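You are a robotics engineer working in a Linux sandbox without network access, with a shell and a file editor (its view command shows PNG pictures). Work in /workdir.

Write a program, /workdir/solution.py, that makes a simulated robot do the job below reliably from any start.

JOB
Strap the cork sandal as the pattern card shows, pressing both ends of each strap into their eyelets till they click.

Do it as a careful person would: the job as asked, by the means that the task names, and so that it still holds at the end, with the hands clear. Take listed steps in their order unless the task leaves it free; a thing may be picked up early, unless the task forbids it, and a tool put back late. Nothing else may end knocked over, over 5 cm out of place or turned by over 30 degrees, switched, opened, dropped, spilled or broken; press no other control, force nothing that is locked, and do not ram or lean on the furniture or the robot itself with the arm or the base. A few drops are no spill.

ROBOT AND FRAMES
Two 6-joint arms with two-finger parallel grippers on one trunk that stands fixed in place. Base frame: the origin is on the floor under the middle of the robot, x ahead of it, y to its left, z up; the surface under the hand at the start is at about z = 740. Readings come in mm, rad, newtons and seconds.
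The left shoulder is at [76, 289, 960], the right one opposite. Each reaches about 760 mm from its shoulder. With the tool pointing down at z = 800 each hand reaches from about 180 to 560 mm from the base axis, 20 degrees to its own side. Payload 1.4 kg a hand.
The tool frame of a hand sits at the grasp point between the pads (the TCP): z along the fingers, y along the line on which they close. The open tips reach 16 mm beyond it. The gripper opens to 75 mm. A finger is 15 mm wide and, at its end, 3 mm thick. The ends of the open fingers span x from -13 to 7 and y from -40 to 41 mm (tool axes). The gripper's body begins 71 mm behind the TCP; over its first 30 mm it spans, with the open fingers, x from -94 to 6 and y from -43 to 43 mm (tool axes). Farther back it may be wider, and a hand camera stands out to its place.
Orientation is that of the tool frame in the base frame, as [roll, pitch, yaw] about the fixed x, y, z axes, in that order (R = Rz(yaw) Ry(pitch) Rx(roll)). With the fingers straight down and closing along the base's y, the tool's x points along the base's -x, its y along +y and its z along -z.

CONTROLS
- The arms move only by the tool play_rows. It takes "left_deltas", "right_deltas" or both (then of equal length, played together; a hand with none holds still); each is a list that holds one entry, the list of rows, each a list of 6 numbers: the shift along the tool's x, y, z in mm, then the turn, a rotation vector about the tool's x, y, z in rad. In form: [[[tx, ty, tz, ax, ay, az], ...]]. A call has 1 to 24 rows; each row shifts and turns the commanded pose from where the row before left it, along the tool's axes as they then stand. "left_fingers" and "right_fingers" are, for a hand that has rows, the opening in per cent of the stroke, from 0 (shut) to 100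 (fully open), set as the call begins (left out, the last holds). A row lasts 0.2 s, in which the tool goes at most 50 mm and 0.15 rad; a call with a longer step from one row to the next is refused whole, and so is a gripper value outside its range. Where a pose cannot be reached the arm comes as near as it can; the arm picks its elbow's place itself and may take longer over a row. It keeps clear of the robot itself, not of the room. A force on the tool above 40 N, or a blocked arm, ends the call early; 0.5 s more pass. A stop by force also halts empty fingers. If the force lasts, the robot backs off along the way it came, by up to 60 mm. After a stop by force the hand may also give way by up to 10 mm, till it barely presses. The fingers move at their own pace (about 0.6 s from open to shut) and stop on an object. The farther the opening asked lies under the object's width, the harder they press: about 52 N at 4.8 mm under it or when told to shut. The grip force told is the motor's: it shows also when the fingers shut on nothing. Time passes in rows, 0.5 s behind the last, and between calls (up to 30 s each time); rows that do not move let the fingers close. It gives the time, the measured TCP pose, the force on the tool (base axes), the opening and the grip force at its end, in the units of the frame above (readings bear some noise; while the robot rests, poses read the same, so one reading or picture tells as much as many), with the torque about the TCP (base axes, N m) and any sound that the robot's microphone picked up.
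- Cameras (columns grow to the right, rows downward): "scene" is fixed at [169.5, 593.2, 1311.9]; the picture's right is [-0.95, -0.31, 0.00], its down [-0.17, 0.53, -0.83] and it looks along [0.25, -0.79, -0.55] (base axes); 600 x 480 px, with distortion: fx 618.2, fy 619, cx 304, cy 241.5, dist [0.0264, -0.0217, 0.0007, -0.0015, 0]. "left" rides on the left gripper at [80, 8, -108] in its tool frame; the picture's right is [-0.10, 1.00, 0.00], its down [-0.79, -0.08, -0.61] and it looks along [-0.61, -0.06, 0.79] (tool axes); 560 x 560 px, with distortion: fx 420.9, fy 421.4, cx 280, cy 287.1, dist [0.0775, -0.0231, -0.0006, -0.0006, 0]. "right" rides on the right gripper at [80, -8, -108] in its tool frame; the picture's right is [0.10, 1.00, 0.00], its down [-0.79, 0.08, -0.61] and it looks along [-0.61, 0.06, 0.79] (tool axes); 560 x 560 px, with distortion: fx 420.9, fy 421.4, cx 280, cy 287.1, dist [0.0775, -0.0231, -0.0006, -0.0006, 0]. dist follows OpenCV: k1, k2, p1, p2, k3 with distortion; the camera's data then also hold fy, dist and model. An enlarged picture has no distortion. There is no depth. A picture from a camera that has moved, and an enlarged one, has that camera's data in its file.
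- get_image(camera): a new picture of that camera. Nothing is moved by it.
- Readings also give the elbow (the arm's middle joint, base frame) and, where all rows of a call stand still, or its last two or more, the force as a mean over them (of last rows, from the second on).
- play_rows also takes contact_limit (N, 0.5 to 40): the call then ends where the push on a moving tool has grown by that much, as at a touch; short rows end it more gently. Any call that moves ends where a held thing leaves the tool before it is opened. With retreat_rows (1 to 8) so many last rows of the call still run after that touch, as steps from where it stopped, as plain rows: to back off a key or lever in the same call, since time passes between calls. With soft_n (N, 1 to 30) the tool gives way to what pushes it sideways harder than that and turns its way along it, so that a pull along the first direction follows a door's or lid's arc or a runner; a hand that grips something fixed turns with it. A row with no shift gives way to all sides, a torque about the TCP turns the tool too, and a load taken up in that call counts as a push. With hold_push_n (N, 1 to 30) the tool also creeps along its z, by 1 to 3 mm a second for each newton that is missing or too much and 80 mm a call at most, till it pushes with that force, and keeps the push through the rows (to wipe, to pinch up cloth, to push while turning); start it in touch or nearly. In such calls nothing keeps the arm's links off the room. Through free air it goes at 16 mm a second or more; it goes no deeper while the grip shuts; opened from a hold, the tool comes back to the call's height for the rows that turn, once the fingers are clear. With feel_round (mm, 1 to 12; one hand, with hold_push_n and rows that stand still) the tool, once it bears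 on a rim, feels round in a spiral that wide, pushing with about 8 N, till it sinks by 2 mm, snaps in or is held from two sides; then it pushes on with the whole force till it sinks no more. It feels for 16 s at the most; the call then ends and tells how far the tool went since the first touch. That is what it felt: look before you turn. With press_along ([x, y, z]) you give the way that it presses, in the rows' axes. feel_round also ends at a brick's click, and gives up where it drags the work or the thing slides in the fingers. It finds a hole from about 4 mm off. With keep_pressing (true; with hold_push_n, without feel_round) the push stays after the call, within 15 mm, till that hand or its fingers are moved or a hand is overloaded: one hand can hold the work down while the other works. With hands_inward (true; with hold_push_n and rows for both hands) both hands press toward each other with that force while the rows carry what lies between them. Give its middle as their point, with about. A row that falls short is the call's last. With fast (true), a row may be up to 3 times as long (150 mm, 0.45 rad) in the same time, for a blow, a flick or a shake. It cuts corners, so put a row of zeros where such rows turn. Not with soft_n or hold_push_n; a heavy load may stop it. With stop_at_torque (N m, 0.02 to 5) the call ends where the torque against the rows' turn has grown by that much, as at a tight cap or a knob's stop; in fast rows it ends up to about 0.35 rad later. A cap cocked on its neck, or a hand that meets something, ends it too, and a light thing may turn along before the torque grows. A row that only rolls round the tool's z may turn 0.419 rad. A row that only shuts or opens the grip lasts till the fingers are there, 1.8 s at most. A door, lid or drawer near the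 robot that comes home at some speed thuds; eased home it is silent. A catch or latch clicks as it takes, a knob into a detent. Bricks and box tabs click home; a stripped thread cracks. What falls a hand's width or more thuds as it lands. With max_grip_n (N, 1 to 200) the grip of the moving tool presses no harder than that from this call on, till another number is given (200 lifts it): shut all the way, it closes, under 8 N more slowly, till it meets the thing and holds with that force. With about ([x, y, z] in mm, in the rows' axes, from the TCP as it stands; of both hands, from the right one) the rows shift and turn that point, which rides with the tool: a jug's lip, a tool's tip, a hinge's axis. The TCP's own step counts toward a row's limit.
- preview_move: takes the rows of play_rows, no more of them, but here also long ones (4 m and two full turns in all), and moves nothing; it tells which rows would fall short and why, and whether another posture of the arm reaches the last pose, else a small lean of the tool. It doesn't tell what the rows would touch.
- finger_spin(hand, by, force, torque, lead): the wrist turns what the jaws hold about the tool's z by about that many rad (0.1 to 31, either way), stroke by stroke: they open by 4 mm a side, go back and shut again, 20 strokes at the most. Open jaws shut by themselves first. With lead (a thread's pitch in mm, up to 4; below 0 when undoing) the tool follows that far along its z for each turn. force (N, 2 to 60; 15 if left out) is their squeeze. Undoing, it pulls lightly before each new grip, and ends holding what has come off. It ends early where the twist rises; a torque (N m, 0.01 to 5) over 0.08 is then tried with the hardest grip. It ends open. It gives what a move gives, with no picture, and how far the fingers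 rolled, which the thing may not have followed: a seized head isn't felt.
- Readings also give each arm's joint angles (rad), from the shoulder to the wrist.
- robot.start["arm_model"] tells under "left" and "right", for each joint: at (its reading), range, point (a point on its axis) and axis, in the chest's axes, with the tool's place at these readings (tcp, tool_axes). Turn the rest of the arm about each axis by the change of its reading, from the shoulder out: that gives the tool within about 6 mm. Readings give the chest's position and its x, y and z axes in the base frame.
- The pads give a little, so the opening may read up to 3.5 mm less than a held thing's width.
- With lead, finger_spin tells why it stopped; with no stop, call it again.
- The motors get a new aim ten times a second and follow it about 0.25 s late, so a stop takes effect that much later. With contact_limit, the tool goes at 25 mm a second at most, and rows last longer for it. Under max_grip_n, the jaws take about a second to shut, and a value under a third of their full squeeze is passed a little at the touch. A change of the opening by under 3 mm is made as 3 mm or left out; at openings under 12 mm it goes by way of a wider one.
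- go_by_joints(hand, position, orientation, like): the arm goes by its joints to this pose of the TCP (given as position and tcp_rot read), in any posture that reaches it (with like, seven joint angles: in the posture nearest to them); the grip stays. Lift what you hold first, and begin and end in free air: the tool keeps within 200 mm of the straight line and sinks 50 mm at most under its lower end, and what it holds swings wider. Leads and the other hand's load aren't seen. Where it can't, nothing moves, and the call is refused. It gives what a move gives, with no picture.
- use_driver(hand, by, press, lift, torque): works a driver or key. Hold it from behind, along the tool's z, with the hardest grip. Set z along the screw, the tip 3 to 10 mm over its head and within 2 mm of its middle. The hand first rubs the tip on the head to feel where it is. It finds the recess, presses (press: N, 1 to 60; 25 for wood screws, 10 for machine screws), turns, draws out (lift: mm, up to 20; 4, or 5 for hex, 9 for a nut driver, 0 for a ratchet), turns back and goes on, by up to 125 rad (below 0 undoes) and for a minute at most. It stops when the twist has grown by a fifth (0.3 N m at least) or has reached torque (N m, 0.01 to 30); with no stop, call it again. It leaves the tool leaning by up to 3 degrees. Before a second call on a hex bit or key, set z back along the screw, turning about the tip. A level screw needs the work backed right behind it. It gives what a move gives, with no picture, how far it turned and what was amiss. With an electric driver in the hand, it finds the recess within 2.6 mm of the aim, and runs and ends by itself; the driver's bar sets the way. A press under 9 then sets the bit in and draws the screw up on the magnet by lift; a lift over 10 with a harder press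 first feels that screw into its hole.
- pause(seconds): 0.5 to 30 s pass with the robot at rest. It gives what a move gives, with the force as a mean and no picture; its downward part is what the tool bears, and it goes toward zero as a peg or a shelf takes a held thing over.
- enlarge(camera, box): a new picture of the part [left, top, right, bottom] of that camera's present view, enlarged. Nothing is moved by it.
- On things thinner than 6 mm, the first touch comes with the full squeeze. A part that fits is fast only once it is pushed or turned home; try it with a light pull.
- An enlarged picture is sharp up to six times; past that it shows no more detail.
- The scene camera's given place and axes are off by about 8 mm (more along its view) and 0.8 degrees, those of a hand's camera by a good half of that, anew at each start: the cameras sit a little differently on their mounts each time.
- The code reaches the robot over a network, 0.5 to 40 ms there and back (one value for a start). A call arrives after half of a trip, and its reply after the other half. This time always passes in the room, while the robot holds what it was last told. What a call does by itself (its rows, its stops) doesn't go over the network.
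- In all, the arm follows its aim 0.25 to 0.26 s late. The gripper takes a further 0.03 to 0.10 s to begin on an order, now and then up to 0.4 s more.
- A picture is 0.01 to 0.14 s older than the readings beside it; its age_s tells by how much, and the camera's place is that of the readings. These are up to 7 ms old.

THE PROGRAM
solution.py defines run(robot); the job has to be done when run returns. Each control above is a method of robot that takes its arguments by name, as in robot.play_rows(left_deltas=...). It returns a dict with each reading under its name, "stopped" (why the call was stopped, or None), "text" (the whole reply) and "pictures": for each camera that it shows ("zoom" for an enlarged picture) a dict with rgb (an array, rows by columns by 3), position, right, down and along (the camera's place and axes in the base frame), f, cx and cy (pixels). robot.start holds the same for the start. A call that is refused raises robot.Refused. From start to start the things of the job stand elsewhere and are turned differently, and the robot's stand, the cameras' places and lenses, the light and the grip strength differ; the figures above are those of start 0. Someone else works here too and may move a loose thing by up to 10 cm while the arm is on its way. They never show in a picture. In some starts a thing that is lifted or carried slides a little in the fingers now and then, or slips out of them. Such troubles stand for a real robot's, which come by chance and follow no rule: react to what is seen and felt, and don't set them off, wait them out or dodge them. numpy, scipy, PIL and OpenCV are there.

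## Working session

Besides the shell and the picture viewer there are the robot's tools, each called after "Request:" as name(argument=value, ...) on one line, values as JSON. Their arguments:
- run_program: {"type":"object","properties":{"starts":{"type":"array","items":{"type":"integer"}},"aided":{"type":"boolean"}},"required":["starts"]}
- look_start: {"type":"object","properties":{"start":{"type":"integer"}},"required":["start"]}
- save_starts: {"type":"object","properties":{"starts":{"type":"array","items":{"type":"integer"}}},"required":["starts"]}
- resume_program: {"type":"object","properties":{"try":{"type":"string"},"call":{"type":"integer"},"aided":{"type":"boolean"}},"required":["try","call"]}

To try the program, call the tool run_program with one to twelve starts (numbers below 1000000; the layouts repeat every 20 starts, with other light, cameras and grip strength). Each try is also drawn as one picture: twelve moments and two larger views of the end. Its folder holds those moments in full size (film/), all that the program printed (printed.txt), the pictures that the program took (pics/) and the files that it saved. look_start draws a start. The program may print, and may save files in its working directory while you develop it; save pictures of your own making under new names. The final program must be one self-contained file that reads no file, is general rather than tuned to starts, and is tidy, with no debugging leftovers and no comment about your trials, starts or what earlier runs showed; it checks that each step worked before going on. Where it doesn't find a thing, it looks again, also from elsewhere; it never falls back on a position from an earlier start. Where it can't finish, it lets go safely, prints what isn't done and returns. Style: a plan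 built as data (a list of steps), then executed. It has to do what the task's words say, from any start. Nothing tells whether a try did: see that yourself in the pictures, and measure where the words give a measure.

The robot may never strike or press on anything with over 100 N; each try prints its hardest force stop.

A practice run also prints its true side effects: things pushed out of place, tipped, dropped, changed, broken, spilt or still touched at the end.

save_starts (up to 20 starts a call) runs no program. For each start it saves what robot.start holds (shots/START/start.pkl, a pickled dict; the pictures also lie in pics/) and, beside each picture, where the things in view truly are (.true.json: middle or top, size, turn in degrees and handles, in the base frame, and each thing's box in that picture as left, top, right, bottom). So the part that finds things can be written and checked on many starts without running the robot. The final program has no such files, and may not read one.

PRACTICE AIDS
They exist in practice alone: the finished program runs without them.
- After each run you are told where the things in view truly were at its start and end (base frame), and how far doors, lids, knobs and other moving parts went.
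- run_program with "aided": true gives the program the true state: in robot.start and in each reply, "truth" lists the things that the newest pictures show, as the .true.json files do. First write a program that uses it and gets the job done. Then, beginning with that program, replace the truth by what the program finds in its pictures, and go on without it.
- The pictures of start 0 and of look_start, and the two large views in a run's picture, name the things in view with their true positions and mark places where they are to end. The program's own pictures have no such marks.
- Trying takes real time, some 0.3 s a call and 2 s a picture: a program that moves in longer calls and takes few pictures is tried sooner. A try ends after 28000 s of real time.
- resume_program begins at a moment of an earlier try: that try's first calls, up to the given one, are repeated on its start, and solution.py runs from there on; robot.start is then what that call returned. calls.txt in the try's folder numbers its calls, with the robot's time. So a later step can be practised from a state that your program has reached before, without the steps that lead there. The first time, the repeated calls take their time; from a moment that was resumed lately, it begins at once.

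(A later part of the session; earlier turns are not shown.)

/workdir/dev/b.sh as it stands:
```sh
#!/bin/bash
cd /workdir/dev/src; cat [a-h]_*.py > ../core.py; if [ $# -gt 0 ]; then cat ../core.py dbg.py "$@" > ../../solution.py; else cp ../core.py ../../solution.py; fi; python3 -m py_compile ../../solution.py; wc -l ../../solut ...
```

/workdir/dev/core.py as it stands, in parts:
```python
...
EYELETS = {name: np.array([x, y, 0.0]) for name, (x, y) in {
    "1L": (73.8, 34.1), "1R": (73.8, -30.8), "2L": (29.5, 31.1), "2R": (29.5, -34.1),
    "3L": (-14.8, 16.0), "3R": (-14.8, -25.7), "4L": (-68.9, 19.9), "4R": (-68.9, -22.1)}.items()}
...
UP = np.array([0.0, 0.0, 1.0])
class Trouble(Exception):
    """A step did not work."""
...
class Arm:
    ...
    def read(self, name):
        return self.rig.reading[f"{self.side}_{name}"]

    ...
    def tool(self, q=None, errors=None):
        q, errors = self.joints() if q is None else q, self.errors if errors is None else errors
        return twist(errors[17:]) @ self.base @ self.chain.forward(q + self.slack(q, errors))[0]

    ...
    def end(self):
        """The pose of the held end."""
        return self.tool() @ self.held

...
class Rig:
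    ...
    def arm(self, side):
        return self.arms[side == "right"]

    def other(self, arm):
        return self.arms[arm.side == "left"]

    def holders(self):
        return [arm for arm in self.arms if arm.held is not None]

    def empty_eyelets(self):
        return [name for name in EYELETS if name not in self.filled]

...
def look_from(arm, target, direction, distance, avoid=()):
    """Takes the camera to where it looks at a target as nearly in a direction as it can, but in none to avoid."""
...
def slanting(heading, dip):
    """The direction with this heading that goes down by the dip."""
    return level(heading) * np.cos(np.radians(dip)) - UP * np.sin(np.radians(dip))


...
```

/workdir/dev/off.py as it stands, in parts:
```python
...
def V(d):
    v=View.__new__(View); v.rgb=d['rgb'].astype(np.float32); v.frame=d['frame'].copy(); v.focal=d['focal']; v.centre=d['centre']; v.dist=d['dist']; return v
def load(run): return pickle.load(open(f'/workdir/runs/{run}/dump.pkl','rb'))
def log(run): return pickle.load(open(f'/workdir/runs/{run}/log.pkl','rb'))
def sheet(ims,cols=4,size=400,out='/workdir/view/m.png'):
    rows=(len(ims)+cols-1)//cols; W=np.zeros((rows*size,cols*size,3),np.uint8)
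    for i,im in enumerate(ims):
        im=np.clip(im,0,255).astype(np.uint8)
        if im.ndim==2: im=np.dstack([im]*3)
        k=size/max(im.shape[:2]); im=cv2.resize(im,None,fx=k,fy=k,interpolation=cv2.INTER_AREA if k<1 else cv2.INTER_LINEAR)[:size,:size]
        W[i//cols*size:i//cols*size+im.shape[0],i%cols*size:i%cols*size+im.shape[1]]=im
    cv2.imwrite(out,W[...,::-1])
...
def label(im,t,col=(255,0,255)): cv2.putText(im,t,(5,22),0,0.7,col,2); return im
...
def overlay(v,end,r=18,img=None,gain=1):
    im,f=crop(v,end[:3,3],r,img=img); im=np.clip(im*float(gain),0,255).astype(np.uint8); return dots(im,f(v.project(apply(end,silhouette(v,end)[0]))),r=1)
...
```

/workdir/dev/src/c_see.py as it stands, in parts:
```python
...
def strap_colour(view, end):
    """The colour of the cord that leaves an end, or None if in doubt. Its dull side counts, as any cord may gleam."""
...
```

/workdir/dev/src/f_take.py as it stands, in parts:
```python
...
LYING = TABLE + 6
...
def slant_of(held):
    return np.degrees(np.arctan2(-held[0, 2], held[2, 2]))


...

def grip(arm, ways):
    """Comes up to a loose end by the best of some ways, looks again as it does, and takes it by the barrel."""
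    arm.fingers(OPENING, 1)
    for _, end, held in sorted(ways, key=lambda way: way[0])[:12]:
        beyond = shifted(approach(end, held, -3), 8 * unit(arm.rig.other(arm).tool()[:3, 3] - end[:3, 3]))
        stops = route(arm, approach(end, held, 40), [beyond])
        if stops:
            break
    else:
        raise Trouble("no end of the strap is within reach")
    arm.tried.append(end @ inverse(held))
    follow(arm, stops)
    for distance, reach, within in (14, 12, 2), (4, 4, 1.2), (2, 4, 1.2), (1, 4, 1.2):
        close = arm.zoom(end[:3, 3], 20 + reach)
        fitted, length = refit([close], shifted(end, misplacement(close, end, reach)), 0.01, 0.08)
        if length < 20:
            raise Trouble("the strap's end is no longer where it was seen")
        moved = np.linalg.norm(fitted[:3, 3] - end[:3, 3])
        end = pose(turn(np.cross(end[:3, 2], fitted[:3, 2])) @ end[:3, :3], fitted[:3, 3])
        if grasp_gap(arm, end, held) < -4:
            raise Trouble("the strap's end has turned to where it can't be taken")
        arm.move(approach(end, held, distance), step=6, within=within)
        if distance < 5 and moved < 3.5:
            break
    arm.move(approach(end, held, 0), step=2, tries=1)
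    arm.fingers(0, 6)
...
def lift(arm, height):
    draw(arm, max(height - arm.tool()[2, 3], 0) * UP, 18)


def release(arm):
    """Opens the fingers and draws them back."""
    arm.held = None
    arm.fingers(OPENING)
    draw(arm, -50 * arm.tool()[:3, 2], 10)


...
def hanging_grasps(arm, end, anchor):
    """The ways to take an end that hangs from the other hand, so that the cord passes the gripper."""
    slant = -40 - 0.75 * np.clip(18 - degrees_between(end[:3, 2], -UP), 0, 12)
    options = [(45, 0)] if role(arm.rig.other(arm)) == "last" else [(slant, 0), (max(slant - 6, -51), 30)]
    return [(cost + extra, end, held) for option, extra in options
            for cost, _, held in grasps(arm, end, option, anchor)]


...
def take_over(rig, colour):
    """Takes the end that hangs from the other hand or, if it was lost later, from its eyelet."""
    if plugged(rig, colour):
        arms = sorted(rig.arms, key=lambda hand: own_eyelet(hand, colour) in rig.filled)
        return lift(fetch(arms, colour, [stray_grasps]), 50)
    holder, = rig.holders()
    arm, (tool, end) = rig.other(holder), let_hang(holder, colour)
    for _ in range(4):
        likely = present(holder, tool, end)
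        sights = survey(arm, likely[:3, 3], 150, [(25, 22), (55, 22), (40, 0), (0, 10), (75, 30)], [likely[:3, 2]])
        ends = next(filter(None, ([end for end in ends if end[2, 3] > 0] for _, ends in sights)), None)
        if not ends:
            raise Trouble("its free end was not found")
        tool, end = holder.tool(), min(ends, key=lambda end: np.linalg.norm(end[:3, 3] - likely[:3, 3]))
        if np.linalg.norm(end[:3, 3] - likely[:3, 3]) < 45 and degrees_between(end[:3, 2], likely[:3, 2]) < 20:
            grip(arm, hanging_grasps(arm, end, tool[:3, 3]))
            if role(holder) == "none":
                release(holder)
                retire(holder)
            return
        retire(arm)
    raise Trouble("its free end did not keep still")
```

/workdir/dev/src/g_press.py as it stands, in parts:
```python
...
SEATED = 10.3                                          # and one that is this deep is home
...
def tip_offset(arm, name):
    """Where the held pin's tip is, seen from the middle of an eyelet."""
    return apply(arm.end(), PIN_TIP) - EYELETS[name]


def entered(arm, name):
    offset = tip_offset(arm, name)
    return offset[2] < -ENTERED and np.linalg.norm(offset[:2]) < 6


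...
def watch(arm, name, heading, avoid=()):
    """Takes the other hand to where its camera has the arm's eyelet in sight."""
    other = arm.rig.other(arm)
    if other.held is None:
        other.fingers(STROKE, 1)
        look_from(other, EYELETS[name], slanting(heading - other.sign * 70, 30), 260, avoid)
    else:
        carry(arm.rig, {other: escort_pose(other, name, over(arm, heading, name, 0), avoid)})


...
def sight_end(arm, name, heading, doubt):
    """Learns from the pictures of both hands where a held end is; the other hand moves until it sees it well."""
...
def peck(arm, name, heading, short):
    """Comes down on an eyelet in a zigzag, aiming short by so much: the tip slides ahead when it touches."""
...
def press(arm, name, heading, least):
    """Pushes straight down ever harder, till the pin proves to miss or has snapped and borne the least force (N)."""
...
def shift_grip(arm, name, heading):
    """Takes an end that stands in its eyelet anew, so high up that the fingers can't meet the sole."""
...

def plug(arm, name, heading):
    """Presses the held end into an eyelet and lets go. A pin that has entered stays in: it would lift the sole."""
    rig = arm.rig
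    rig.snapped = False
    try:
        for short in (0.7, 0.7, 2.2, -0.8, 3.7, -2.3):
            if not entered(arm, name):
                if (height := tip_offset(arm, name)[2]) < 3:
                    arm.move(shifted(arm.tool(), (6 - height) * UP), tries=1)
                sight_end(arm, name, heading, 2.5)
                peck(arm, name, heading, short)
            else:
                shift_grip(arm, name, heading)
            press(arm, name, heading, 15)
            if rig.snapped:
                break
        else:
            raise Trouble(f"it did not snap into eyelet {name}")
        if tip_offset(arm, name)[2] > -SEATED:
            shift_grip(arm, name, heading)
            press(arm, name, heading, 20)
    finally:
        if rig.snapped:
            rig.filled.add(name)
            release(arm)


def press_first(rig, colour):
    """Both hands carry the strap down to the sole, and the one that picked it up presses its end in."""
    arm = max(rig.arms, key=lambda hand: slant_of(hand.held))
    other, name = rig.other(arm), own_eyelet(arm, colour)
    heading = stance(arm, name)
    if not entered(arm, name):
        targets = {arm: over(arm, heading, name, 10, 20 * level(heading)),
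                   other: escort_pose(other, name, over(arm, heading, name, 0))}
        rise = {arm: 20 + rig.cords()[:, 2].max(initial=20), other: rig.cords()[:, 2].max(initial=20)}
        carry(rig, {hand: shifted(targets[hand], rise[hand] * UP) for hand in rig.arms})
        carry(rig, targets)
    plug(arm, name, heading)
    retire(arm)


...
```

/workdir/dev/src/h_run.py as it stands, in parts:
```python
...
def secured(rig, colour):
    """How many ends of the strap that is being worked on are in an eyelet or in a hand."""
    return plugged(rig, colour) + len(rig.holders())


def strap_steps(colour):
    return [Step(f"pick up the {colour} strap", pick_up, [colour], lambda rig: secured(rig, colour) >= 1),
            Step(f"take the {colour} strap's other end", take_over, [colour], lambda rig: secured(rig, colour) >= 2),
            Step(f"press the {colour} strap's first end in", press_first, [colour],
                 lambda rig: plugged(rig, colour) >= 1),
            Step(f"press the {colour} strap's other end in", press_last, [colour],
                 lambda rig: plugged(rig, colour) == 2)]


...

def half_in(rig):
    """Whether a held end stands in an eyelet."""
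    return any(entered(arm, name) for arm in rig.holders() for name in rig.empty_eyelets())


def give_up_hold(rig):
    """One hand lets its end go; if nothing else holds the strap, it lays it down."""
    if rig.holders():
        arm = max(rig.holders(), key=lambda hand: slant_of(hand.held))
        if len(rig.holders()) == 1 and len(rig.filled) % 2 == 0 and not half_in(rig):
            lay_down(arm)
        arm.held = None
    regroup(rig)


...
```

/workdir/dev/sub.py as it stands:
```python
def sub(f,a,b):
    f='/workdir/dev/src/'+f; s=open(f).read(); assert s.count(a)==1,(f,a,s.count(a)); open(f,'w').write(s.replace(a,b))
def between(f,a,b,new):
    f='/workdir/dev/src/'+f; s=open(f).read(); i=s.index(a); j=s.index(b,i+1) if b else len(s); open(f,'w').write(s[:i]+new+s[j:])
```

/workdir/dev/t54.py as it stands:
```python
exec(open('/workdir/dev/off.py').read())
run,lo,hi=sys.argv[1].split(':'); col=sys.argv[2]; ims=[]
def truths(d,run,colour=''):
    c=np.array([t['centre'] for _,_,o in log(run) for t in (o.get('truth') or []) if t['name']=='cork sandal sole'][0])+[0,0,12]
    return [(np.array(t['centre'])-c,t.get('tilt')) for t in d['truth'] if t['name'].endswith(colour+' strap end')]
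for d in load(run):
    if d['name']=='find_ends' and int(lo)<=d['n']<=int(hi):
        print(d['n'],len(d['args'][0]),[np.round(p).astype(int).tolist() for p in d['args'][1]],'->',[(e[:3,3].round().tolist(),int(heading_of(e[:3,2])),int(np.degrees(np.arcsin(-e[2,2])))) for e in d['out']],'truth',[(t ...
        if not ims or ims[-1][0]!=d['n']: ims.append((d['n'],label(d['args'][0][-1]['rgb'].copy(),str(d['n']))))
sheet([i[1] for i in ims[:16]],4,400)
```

```bash
cd /workdir; sed -n 6,32p runs/046_start4/trace.txt | cut -c1-150; python3 - <<'E'
exec(open('/workdir/dev/off.py').read())
ims=[]
for d in load('046_start4'):
    if d['name']=='measure_end' and 110<d['n']<150:
        for v,fr in zip(d['args'][0],d['out'][1]):
            v=V(v); v.frame=fr; ims.append(label(overlay(v,d['out'][0],25),str(d['n'])))
sheet(ims[:8],4,330)
E
```

```text
FAULT lead both right 111
  116 2R pred [  5.6 -18.8  11.8] tip [  5.  -20.2  13.3] [-1. -0.] [ 0. 24.] [2 1] ([6.5, -22.9, 13.0], 12)
  123 2R pred [-0.7 -1.7  3. ] tip [-0.6 -1.6  3.1] [-0. -1.] [ 0. 23.] [2 1] ([0.5, -3.9, 2.0], 13)
  128 2R pred [ 0.  -0.4  2. ] tip [-0.5 -0.7  1. ] [ 0. -0.] [ 0. 28.] [2 1] ([0.5, -2.9, 0.0], 12)
  137 press 2R 15 False 8 [ 0.4  1.4 -0.1] [ 0.7  0.4 -1. ]
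  140 2R pred [-0.2 -1.   0.9] tip [ 0.7 -2.2  1.8] [ 1. -1.] [ 0. 24.] [2 1] ([2.5, -3.9, 1.0], 13)
  145 2R pred [-0.3 -0.7  2.6] tip [-0.6  0.2  2.9] [-0. -0.] [ 0. 26.] [2 1] ([0.5, -1.9, 2.0], 11)
  148 2R pred [ 0.  -0.3  3.1] tip [-0.  -0.1  2.9] [-0. -0.] [ 0. 25.] [2 1] ([1.5, -1.9, 2.0], 11)
  157 press 2R 15 False 8 [-0.2 -0.2 -0. ] [-1.5  1.4 -0.1]
  160 2R pred [-1.7  0.   1. ] tip [-1.  -1.8  0.8] [ 0. -1.] [ 0. 25.] [2 1] ([-0.5, -3.9, 0.0], 12)
  166 2R pred [ 0.1 -2.2  3.2] tip [ 0.1 -1.1  4.4] [ 0. -1.] [ 0. 26.] [2 1] ([0.5, -2.9, 3.0], 11)
  170 2R pred [ 0.9 -1.9  2.9] tip [ 0.2 -1.3  1.9] [-0.  0.] [ 0. 24.] [2 1] ([1.5, -2.9, 1.0], 10)
  173 2R pred [ 0.4 -1.8  4. ] tip [ 0.7 -2.2  4.8] [ 0. -0.] [ 0. 27.] [2 1] ([1.5, -3.9, 3.0], 10)
  182 press 2R 15 False 8 [-0.4 -1.   0.7] [-0.7 -0.7  1. ]
  185 2R pred [-0.9 -1.2  1.8] tip [-0.4 -2.8  0.8] [ 1. -1.] [ 0. 24.] [2 1] ([0.5, -3.9, 0.0], 10)
  192 2R pred [0.  0.6 2.3] tip [-0.3  0.7  1.9] [-0. -0.] [ 0. 27.] [2 1] ([0.5, -0.9, 1.0], 9)
  201 press 2R 15 False 8 [ 0.3  1.3 -0.5] [ 0.4  1.1 -0.3]
  204 2R pred [-0.1  1.5  2.5] tip [0.4 0.9 2.8] [ 0. -1.] [ 0. 25.] [2 1] ([0.5, 0.1, 2.0], 10)
  209 2R pred [ 0.9 -3.7  3.3] tip [ 0.4 -1.8  3.5] [1. 0.] [ 0. 28.] [2 1] ([0.5, -2.9, 3.0], 9)
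  214 2R pred [ 0.7 -3.6  2.7] tip [ 0.5 -3.8  3.8] [-0. -0.] [ 0. 27.] [2 1] ([1.5, -4.9, 2.0], 8)
  223 press 2R 15 False 8 [ 0.9 -1.8  1.2] [ 0.8 -1.7  1.1]
  226 2R pred [ 0.9 -2.3  2. ] tip [ 1.5 -4.   0.9] [-0. -1.] [ 0. 25.] [2 1] ([2.5, -4.9, 0.0], 9)
  231 2R pred [-1.1  2.2  2.5] tip [-0.9  1.7  2. ] [-0. -1.] [ 0. 27.] [2 1] ([0.5, 1.1, 1.0], 8)
  240 press 2R 15 False 8 [-0.5  3.1 -0.4] [-0.2  2.8 -3.9]
FAILED it did not snap into eyelet 2R
240 press the red strap's first end in [('left', 10.5, -40, [0.3, 0.0, 0.1]), ('right', 10.5, 50, [-1.6, -0.1, -1.0])] t 290.8 71
  266 press 2R 15 False 20 [-0.  -0.  -3.9] [-4.8 -1.6 -8.6]
```

View /workdir/view/m.png

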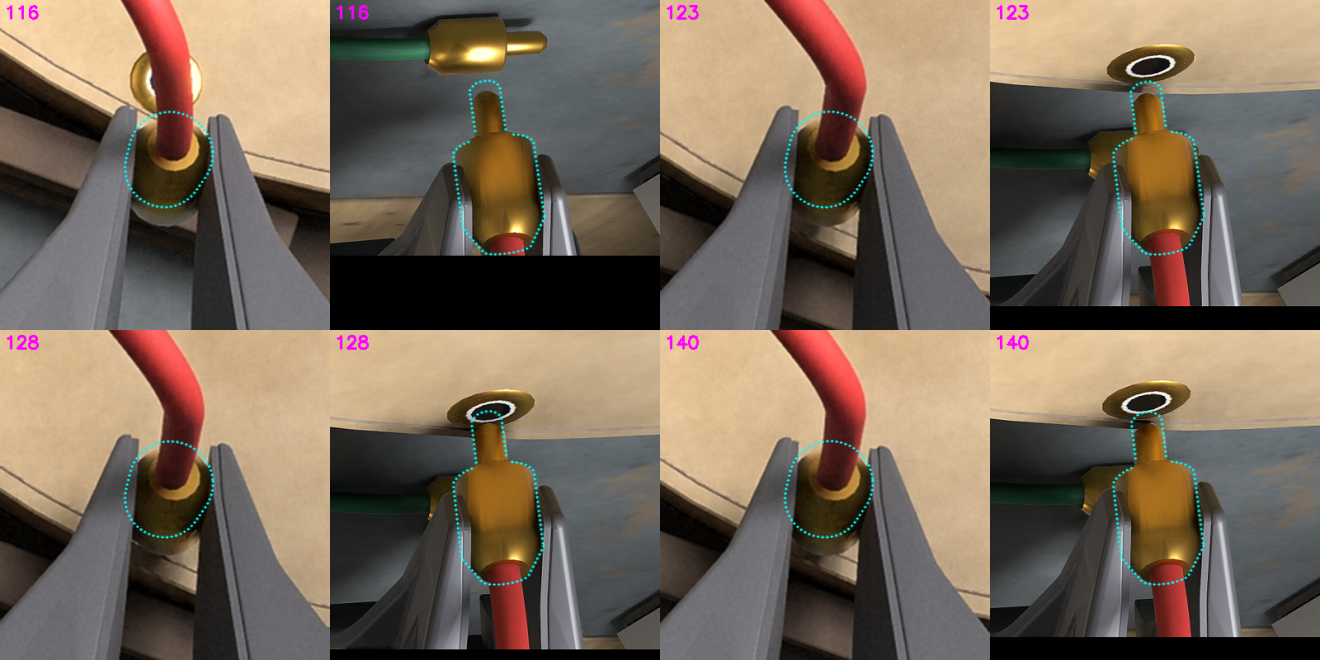

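```bash
cd /workdir; sed -n 32,66p runs/046_start4/trace.txt | cut -c1-130; python3 - <<'E'
import pickle,numpy as np
L=pickle.load(open('/workdir/runs/046_start4/log.pkl','rb'))
for i in list(range(230,300,3)):
    n,k,o=L[i]
    T=[((np.array(t['centre'])-[464.5,-103.1,772]).tolist(),t.get('tilt')) for t in o.get('truth') or [] if t['name']=='red strap end' and t['centre'][2]<795]
    print(i,o.get('right_position'),o.get('right_mean force'),o.get('right_grip_width'),np.round(T[0][0],1) if T else '',T[0][1] if T else '')
E
```

```text
  266 press 2R 15 False 20 [-0.  -0.  -3.9] [-4.8 -1.6 -8.6]
  290 press 2R 15 False 20 [-0.1 -0.  -8.6] [  1.5   0.3 -10.6]
  315 press 2R 15 False 20 [  0.1   0.1 -10. ] [ -1.2  -2.1 -12.5]
  340 press 2R 15 False 20 [  0.    0.2 -10. ] [ -0.3  -0.2 -13.1]
  365 press 2R 15 False 20 [  0.   0. -10.] [  0.6   1.1 -11.1]
  390 press 2R 15 False 20 [ -0.1   0.1 -10. ] [ -0.3  -0.  -11.8]
FAILED it did not snap into eyelet 2R
390 press the red strap's first end in [('left', 10.5, -40, [0.3, 0.0, 0.1]), ('right', 10.8, 50, [-0.6, 0.8, 1.8])] t 486.8 72
  415 press 2R 15 False 20 [  0.    0.1 -10. ] [  1.5  -1.4 -11.3]
  440 press 2R 15 False 20 [ -0.1   0.  -10. ] [ -1.    0.3 -12.4]
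  465 press 2R 15 False 20 [  0.   0. -10.] [ -0.3   0.4 -11.5]
  489 press 2R 15 False 20 [ -0.   -0.1 -10. ] [ -3.4  -0.2 -11.5]
  514 press 2R 15 False 20 [ -0.   0. -10.] [  2.3  -1.5 -11.9]
  541 press 2R 15 False 20 [ -0.    0.1 -10. ] [  0.6   0.1 -11. ]
FAILED it did not snap into eyelet 2R
541 press the red strap's first end in [('left', 10.5, -40, [0.3, 0.0, 0.1]), ('right', 10.8, 50, [-0.7, 0.3, 3.3])] t 682.8 73
  566 press 2R 15 False 20 [  0.   0. -10.] [  0.6  -0.1 -11.5]
  591 press 2R 15 False 20 [ -0.   0. -10.] [  0.   -0.5 -11.2]
  617 press 2R 15 False 20 [  0.  -0. -10.] [  0.6  -1.6 -12.4]
  641 press 2R 15 False 20 [ -0.1   0.1 -10. ] [ -0.7   0.6 -12.1]
  667 press 2R 15 False 20 [  0.   0. -10.] [ -6.4   0.3 -13.8]
  670 2R pred [-6.1  0.8  0.6] tip [-3.2 -1.6 -3.1] [-1. -1.] [0. 8.] [2 1] ([-3.5, -4.9, 14.0], 1)
  673 2R pred [-6.1  0.7  0.3] tip [-5.4  3.3  3.7] [ 2. -2.] [ 0. 10.] [3 1] ([-3.5, -4.9, 14.0], 1)
  681 2R pred [-6.1  1.1  0.7] tip [-4.  -0.9  4.9] [-0. -1.] [0. 5.] [3 3] ([-4.5, -1.9, 14.0], 1)
  688 2R pred [-6.9  0.9  0.9] tip [-4.8  0.4 -0.9] [-0. -2.] [0. 5.] [3 1] ([-4.5, -1.9, 14.0], 1)
FAILED the end over eyelet 2R was not seen well
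688 press the red strap's first end in [('left', 10.5, -40, [0.3, 0.0, 0.1]), ('right', 10.8, 50, [0.9, -1.4, 3.8])] t 871.0 84
712 take the red strap's other end [('left', 10.5, -40, [0.3, 0.0, 0.1]), ('right', 10.5, 45, [0.2, 0.0, 1.3])] t 905.6 92
  716 2R pred [  2.5 -19.9   9.8] tip [  1.7 -18.9  11.8] [-0.  1.] [ 0. 37.] [4 1] ([1.5, -17.9, 12.0], 2)
  720 2R pred [ 0.5 -1.   2.7] tip [ 1.6 -3.1  2.4] [-0. -0.] [ 0. 33.] [3 1] ([1.5, -2.9, 2.0], 1)
  724 2R pred [ 0.1 -0.8  2.1] tip [ 0.9 -0.4  1.4] [-0. -0.] [ 0. 29.] [3 1] ([0.5, 0.1, 1.0], 1)
  739 press 2R 15 True 14 [ 0.1  0.5 -1.4] [  1.   -1.4 -11. ]
743 press the red strap's first end in [('left', 10.5, -40, [0.3, 0.0, 0.1])] t 944.8 96
  750 1L pred [-0.6 -0.6  9.6] tip [-2.4 -3.1  8.3] [-1.  1.] [37. 41.] [3 2] ([-1.8, -2.1, 8.0], 2)
  757 1L pred [-0.5 -0.1  5. ] tip [-0.5 -0.2  5.1] [-0.  0.] [40. 41.] [3 2] ([0.2, 0.9, 5.0], 1)
230 None None None [ 0.5  1.1 14. ] 8
233 [463.0, -107.0, 799.9] [5.29, -1.46, 0.36] 10.5 [ 0.5  2.1 11. ] 8
236 [463.6, -108.9, 795.9] [1.88, -0.03, 7.89] 10.5 [ 0.5  2.1 10. ] 9
239 [463.9, -108.7, 796.1] None 10.5 [ 0.5  2.1 10. ] 9
242 [465.3, -111.5, 799.5] None 22.6 [-1.5 -7.9 18. ] 1
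245 [464.2, -111.8, 800.3] None 22.6 [-3.5 -5.9 16. ] 1
248 [459.4, -113.8, 794.4] [3.71, -0.44, 1.15] 10.8 [-3.5 -6.9 13. ] 0
251 [459.0, -114.5, 791.6] [2.87, -0.19, 8.75] 10.8 [-3.5 -7.9 13. ] 1
254 [459.2, -115.3, 790.0] [0.43, 0.34, 14.46] 10.8 [-3.5 -6.9 13. ] 0
257 [458.7, -115.4, 789.1] [4.79, 0.02, 18.04] 10.8 [-3.5 -6.9 13. ] 1
260 [459.0, -115.5, 787.8] [-1.99, -0.32, 22.32] 10.8 [-3.5 -6.9 13. ] 1
263 [458.3, -115.9, 786.7] [-1.43, -0.24, 27.39] 10.8 [-3.5 -6.9 13. ] 1
266 [458.3, -112.4, 795.4] None 10.8 [-4.5 -6.9 13. ] 1
269 [464.6, -112.0, 795.6] None 22.0 [-3.5 -3.9 14. ] 3
272 [465.0, -112.8, 792.6] [-2.61, 0.69, 3.92] 10.8 [ 2.5 -2.9 13. ] 2
275 [463.7, -111.9, 790.6] [-0.78, 0.01, 8.48] 10.8 [ 1.5 -2.9 13. ] 2
278 [464.7, -112.9, 789.3] [-0.96, -1.0, 14.55] 10.8 [ 1.5 -2.9 13. ] 1
281 [463.9, -112.4, 788.4] [0.72, -0.25, 16.81] 10.8 [ 1.5 -2.9 13. ] 1
284 [464.5, -114.1, 787.1] [-3.64, 0.11, 22.54] 10.8 [ 1.5 -2.9 13. ] 0
287 [461.6, -112.6, 785.1] [1.78, -0.45, 26.31] 10.8 [ 1.5 -2.9 13. ] 1
290 [464.0, -110.6, 793.9] None 10.8 [ 1.5 -2.9 13. ] 1
293 [464.2, -111.9, 792.8] None 21.7 [-3.5 -3.9 13. ] 5
296 [464.4, -111.3, 793.6] [2.6, 0.19, 1.16] 10.8 [ 1.5 -2.9 15. ] 2
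299 [464.3, -113.3, 789.3] [-4.36, 0.97, 9.19] 10.8 [ 1.5 -3.9 13. ] 1
```

```bash
cd /workdir; cat > dev/t67.py <<'E'
exec(open('/workdir/dev/off.py').read())
import re,os
tot=0
for d in sorted(sum([glob.glob(f'/workdir/runs/{p}*') for p in sys.argv[1:]],[])):
    if d.endswith('046_start4') or not os.path.exists(d+'/log.pkl'): continue
    L=pickle.load(open(d+'/log.pkl','rb'))
    S=[t['centre'] for n,k,o in L for t in o.get('truth') or [] if t['name']=='cork sandal sole'][:1]
    if not S: continue
    c=np.array(S[0])+[0,0,12]; lines=[l for l in open(d+'/trace.txt')]
    for j,l in enumerate(lines):
        m=re.match(r'\s+(\d+) press (\w\w) (\d+) (\w+) (\d+) (\[.*?\]) (\[.*?\])',l)
        if not m: continue
        tot+=m.group(3)=='15'
        if m.group(4)=='False':
            i=int(m.group(1)); T=lambda i:min([((np.array(t['centre'])-c-EYELETS[m.group(2)]-13*UP).round(1),t['tilt']) for t in L[i][2].get('truth') or [] if t['name'].endswith('strap end')],key=lambda t:np.linalg.norm(t[0]))
            print(d[-11:],i,m.group(2),m.group(5),m.group(6),m.group(7),'true',*T(i),'|',lines[j+1].strip()[:32])
print(tot)
E
python3 dev/t67.py 03 04
```

```text
Traceback (most recent call last):
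  File "/workdir/dev/t67.py", line 9, in <module>
    c=np.array(S[0])+[0,0,12]; lines=[l for l in open(d+'/trace.txt')]
                                                 ~~~~^^^^^^^^^^^^^^^^
FileNotFoundError: [Errno 2] No such file or directory: '/workdir/runs/030_start0/trace.txt'
```

```bash
cd /workdir; sed -i "s#not os.path.exists(d+'/log.pkl')#not os.path.exists(d+'/log.pkl') or not os.path.exists(d+'/trace.txt')#" dev/t67.py; python3 dev/t67.py 03 04
```

```text
033_start45 386 3R 15 [-0.6  0.1 -0.7] [-0.5  0.3 -4.8] true [-0.2  0.7 -5. ] 1 | 404 press 3R 15 True 14 [ 0.  -0
033_start46 277 2L 20 [-0.5 -0.4 -1. ] [-1.9  0.1 -8. ] true [-1.5 -0.1 -7. ] 1 | 295 press 2L 15 True 11 [-0. -0.
033_start47 542 4L 20 [ 0.5 -0.1 -1.7] [  0.3   1.  -11.4] true [-1.1  1.1 -8. ] 1 | 559 press 4L 15 True 11 [  0.1  
033_start48 397 3R 12 [ 0.1 -0.  -1.2] [ 0.3  0.2 -4.9] true [-0.2  1.7 -4. ] 1 | 418 press 3R 15 True 15 [ 0.   0
033_start50 203 2R 20 [ 0.8 -1.  -2.1] [ 0.9 -1.6 -8.1] true [ 0.5  0.1 -7. ] 1 | 219 press 2R 15 True 11 [-0.   0
033_start50 335 2L 20 [-0.2 -0.6 -1.3] [-0.9 -0.9 -8. ] true [-0.5 -0.1 -8. ] 1 | 352 press 2L 15 True 11 [ 0. -0.
033_start54 271 2L 20 [ 0.2  0.7 -1.5] [-0.4  1.  -8. ] true [-0.5  0.9 -7. ] 0 | 287 press 2L 15 True 11 [-0.  -0
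037_start50 165 4L 20 [-0.7 -0.5 -1.2] [ 0.7  0.7 -8.5] true [-1.1  1.1 -8. ] 2 | 181 press 4L 15 True 11 [-0.1 -0
040_start59 134 2R 8 [ 1.3 -1.4 -0.7] [ 2.5 -1.  -1. ] true [ 3.5 -1.9  0. ] 2 | 137 2R pred [ 2. -1.  3.] tip [ 
040_start67 153 2R 20 [-0.6  0.4 -1. ] [-1.2  1.  -8.2] true [-0.5  0.1 -8. ] 0 | 169 press 2R 15 True 11 [ 0.   0
040_start71 398 3R 8 [-0.4 -0.  -1.3] [-0.8 -0.2 -4.4] true [-0.2 -0.3 -4. ] 0 | 417 press 3R 15 True 15 [ 0.  -0
046_start18 651 3R 20 [-0.   1.3 -0.5] [  0.3   0.1 -11. ] true [-1.2  0.7 -8. ] 4 | 667 press 3R 15 True 11 [  0.1  
/046_start3 1047 4R 20 [-0.1 -0.2 -1. ] [ 0.4 -0.7 -8.8] true [-0.1  0.1 -8. ] 2 | 1063 press 4R 15 True 11 [-0.   
/046_start8 642 3R 20 [ 0.  -0.4 -1.2] [ 1.3 -1.7 -6. ] true [-0.2  0.7 -6. ] 1 | 661 press 3R 15 True 12 [-0.   0
172
```

```bash
cd /workdir; python3 - <<'E'
exec(open('/workdir/dev/sub.py').read())
between('g_press.py','def plug(arm, name, heading):','def press_first(','''def insert(arm, name, heading):
    """Aims the held pin at an eyelet and presses, until it has entered."""
    shorts = [0.7, 0.7, 2.2, -0.8]
    while not (arm.rig.snapped or entered(arm, name)):
        if (height := tip_offset(arm, name)[2]) < 3:
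            lift(arm, arm.tool()[2, 3] + 6 - height)
        if not shorts:
            raise Trouble(f"its pin missed eyelet {name}")
        sight_end(arm, name, heading, 2.5)
        peck(arm, name, heading, shorts.pop(0))
        press(arm, name, heading, 15)


def plug(arm, name, heading):
    """Presses the held end home and lets go. A pin that has entered is not drawn out: it would lift the sole."""
    rig = arm.rig
    rig.snapped = False
    try:
        insert(arm, name, heading)
        if not rig.snapped:
            shift_grip(arm, name, heading)
            press(arm, name, heading, 15)
        if not rig.snapped:
            arm.held = None
            raise Trouble(f"it did not snap into eyelet {name}")
        if tip_offset(arm, name)[2] > -SEATED:
            shift_grip(arm, name, heading)
            press(arm, name, heading, 20)
    finally:
        if rig.snapped:
            rig.filled.add(name)
            release(arm)


''')
sub('g_press.py','arm = max(rig.arms, key=lambda hand: slant_of(hand.held))','arm = max(rig.holders(), key=lambda hand: slant_of(hand.held))')
sub('g_press.py','''        look_from(other, EYELETS[name], slanting(heading - other.sign * 70, 30), 260, avoid)
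''','''        bearing = heading + arm.sign * 70 if slant_of(arm.held) < 0 else arm.sign * 15
        look_from(other, EYELETS[name], slanting(bearing, 30), 260, avoid)
''')
sub('h_run.py','''def half_in(rig):
    """Whether a held end stands in an eyelet."""
    return any(entered(arm, name) for arm in rig.holders() for name in rig.empty_eyelets())


''','')
sub('h_run.py','''def strap_steps(colour):''','''def half_in(rig):
    """Whether a held end stands in an eyelet."""
    return any(entered(arm, name) for arm in rig.holders() for name in rig.empty_eyelets())


def strap_steps(colour):''')
sub('h_run.py','''take_over, [colour], lambda rig: secured(rig, colour) >= 2),''','''take_over, [colour],
                 lambda rig: secured(rig, colour) >= 2 or half_in(rig)),''')
sub('f_take.py','def grip(arm, ways):','def grip(arm, colour, ways):')
sub('f_take.py','''        moved = np.linalg.norm''','''        if end[2, 3] < LYING + 3 and strap_colour(close, fitted) not in (colour, None):
            raise Trouble("the end belongs to another strap")
        moved = np.linalg.norm''')
sub('f_take.py','grip(arm, ways)\n            return arm','grip(arm, colour, ways)\n            return arm')
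sub('f_take.py','grip(arm, hanging_grasps(','grip(arm, colour, hanging_grasps(')
E
dev/b.sh; grep -A40 "FAULT lead both" runs/046_start3/trace.txt | cut -c1-150; python3 dev/t54.py 046_start3:880:1030 black
```

```text
1753 ../../solution.py
FAULT lead both left 634
FAILED the end slipped from the left hand
637 press the black strap's first end in [('right', 10.5, -46, [1.8, 0.0, 0.5])] t 758.7 129
FAILED no end of the strap is within reach
731 take the black strap's other end [('right', 10.5, -46, [1.8, 0.0, 0.5])] t 797.4 144
FAILED no end of the strap is within reach
834 take the black strap's other end [('right', 10.5, -46, [1.8, 0.0, 0.5])] t 839.9 160
899 pick up the black strap [('right', 10.5, -90, [-1.4, 0.0, 0.6])] t 923.6 178
FAILED the fingers missed the barrel
932 take the black strap's other end [('right', 10.5, -90, [-1.4, 0.0, 0.6])] t 974.8 195
978 take the black strap's other end [('left', 10.5, -40, [0.3, 0.0, -0.5])] t 1048.3 215
1013 take the black strap's other end [('left', 10.1, -40, [0.3, 0.0, -0.5]), ('right', 10.5, 45, [-0.4, 0.0, -0.5])] t 1108.7 231
  1019 4R pred [  4.5 -19.5  13.1] tip [  5.6 -21.9  15.3] [-1.  0.] [ 0. 31.] [1 1] ([4.9, -20.9, 15.0], 3)
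  1026 4R pred [-0.2 -0.3  3. ] tip [-0.6 -0.7  2.5] [-1. -0.] [ 0. 25.] [1 2] ([-1.1, 0.1, 3.0], 3)
  1047 press 4R 15 False 20 [-0.1 -0.2 -1. ] [ 0.4 -0.7 -8.8]
  1063 press 4R 15 True 11 [-0.   0.1 -8.8] [ -0.8   1.3 -12. ]
1067 press the black strap's first end in [('left', 10.1, -40, [0.3, 0.0, -0.5])] t 1178.2 236
  1077 4L pred [ 0.4 -1.3  9.6] tip [-0.3  1.2 13.7] [-0.  0.] [37.  3.] [1 1] ([-6.1, 9.1, 16.0], 3)
  1083 4L pred [ 0.2 -1.1  9.4] tip [-2.5  4.2 14.8] [-0.  1.] [38.  4.] [1 1] ([-6.1, 9.1, 16.0], 3)
  1088 4L pred [ 0.4 -1.2  9.1] tip [ 2.8 -3.2 11. ] [0. 0.] [37.  6.] [1 1] ([-6.1, 9.1, 16.0], 3)
  1093 4L pred [ 0.4 -1.2  9. ] tip [-2.1  3.2 13.9] [-1.  1.] [38.  6.] [1 1] ([-6.1, 9.1, 16.0], 3)
FAILED the end over eyelet 4L was not seen well
1093 press the black strap's other end in [('left', 10.1, -40, [0.3, 0.0, -0.5])] t 1203.5 245
  1104 4L pred [-1.2 -0.3 12.5] tip [-1.6  2.2 16.6] [-1.  1.] [41.  3.] [1 1] ([-7.1, 10.1, 19.0], 3)
  1109 4L pred [-1.3 -0.1 12.3] tip [-3.7  4.9 17.7] [-0.  0.] [43.  5.] [1 1] ([-7.1, 10.1, 19.0], 3)
  1116 4L pred [-1.3 -0.1 12.1] tip [-0.3  0.2 14.8] [-0.  0.] [36.  8.] [1 1] ([-7.1, 10.1, 19.0], 3)
  1121 4L pred [-1.3  0.  11.9] tip [-1.8  2.1 15.6] [-1.  1.] [36.  7.] [1 1] ([-7.1, 10.1, 19.0], 3)
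FAILED the end over eyelet 4L was not seen well
1121 press the black strap's other end in [('left', 10.1, -40, [0.3, 0.0, -0.5])] t 1232.4 253
FAILED the strap's end is no longer where it was seen
1143 take the black strap's other end [] t 1265.2 258
   [1170] ['stopped in row 3 (left hand): the force on the tool passed its limit at 44 N (the readings are from after the stop); the commanded pose is
FAILED stopped in row 3 (left hand): the force on the tool passed its limit at 44 N (the readings are from after the stop); the commanded pose is now 
1170 take the black strap's other end [] t 1299.4 265
880 1 [[1, -183, -26], [-144, -181, -26]] -> [([1.0, -181.0, -26.0], 93, 0), ([-144.0, -177.0, -26.0], 90, 0)] truth [([-142.0, -177.0, -26.0], 90), ([2.0, -179.0, -26.0], 90)]
883 1 [[1, -186, -26]] -> [([1.0, -181.0, -26.0], 101, 0)] truth [([-142.0, -177.0, -26.0], 90), ([2.0, -179.0, -26.0], 90)]
886 1 [[1, -185, -26], [209, -66, -26], [208, -16, -26]] -> [([1.0, -180.0, -26.0], 90, 0)] truth [([-142.0, -177.0, -26.0], 90), ([2.0, -179.0, -26.0], 90)]
910 2 [[-46, -26, 65]] -> [([-45.0, -27.0, 65.0], -68, 36)] truth [([-46.0, -26.0, 64.0], 49), ([-103.0, -78.0, 219.0], 91)]
921 2 [[-65, 38, 56], [-11, 161, 111]] -> [([-64.0, 37.0, 56.0], -25, 41)] truth [([-65.0, 38.0, 55.0], 49), ([-74.0, -38.0, 211.0], 91)]
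946 2 [[-48, -17, 59]] -> [([-49.0, -17.0, 59.0], -74, 51)] truth [([-49.0, -17.0, 58.0], 38), ([-101.0, -77.0, 217.0], 91)]
959 2 [[-54, 62, 56]] -> [([-54.0, 63.0, 56.0], -31, 52)] truth [([-55.0, 63.0, 55.0], 40), ([-61.0, -12.0, 214.0], 91)]
988 2 [] -> [] truth [([-34.0, 11.0, 196.0], 42), ([19.0, -8.0, 103.0], 41)]
993 2 [[21, -9, 104]] -> [([20.0, -9.0, 104.0], 129, 50)] truth [([-33.0, 11.0, 196.0], 42), ([19.0, -8.0, 103.0], 41)]
1004 2 [[-88, -38, 70]] -> [([-87.0, -37.0, 69.0], 54, 52)] truth [([-89.0, 19.0, 161.0], 42), ([-88.0, -38.0, 68.0], 40)]
```

```bash
cd /workdir; ls; ls dev dev/src; wc -l dev/src/*.py solution.py; cat dev/b.sh
```

```text
__pycache__
dev
pics
runs
shots
solution.py
start0
view
dev:
am0.py
b.sh
ba.pkl
ba2.pkl
cal0.py
colf.pkl
cols.pkl
core.py
e1.py
e2.py
e3.py
e4.py
e5.py
e6.py
e7.py
e8.py
gains.pkl
kin.py
lay.pkl
lib0.py
mock.py
mont.py
off.py
p0.py
res.py
sol_030.py
sol_032.py
sol_033.py
sol_040.py
src
src_bak1
src_bak2
src_bak3
src_bak4
src_bak5
sub.py
t1.py
t10.py
t11.py
t12.py
t13.py
t14.py
t15.py
t16.py
t17.py
t18.py
t19.py
t2.py
t20.py
t21.py
t22.py
t23.py
t24.py
t25.py
t26.py
t27.py
t28.py
t29.py
t3.py
t30.py
t31.py
t32.py
t33.py
t34.py
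t35.py
t36.py
t37.py
t38.py
t39.py
t4.py
t40.py
t41.py
t42.py
t43.py
t44.py
t45.py
t46.py
t47.py
t48.py
t5.py
t50.py
t51.py
t52.py
t53.py
t54.py
t55.py
t56.py
t57.py
t58.py
t59.py
t6.py
t60.py
t61.py
t62.py
t63.py
t64.py
t65.py
t66.py
t67.py
t7.py
t8.py
t9.py
trk.py
v0.py

dev/src:
a_head.py
b_view.py
c_see.py
d_rig.py
dbg.py
e_cal.py
f_take.py
g_press.py
h_run.py
x1.py
x2.py
x3.py
x4.py
x5.py
x6.py
   199 dev/src/a_head.py
   150 dev/src/b_view.py
   243 dev/src/c_see.py
   250 dev/src/d_rig.py
    36 dev/src/dbg.py
   222 dev/src/e_cal.py
   330 dev/src/f_take.py
   279 dev/src/g_press.py
    80 dev/src/h_run.py
    17 dev/src/x1.py
    22 dev/src/x2.py
    20 dev/src/x3.py
    32 dev/src/x4.py
    20 dev/src/x5.py
    21 dev/src/x6.py
  1753 solution.py
  3674 total
#!/bin/bash
cd /workdir/dev/src; cat [a-h]_*.py > ../core.py; if [ $# -gt 0 ]; then cat ../core.py dbg.py "$@" > ../../solution.py; else cp ../core.py ../../solution.py; fi; python3 -m py_compile ../../solution.py; wc -l ../../solution.py
```

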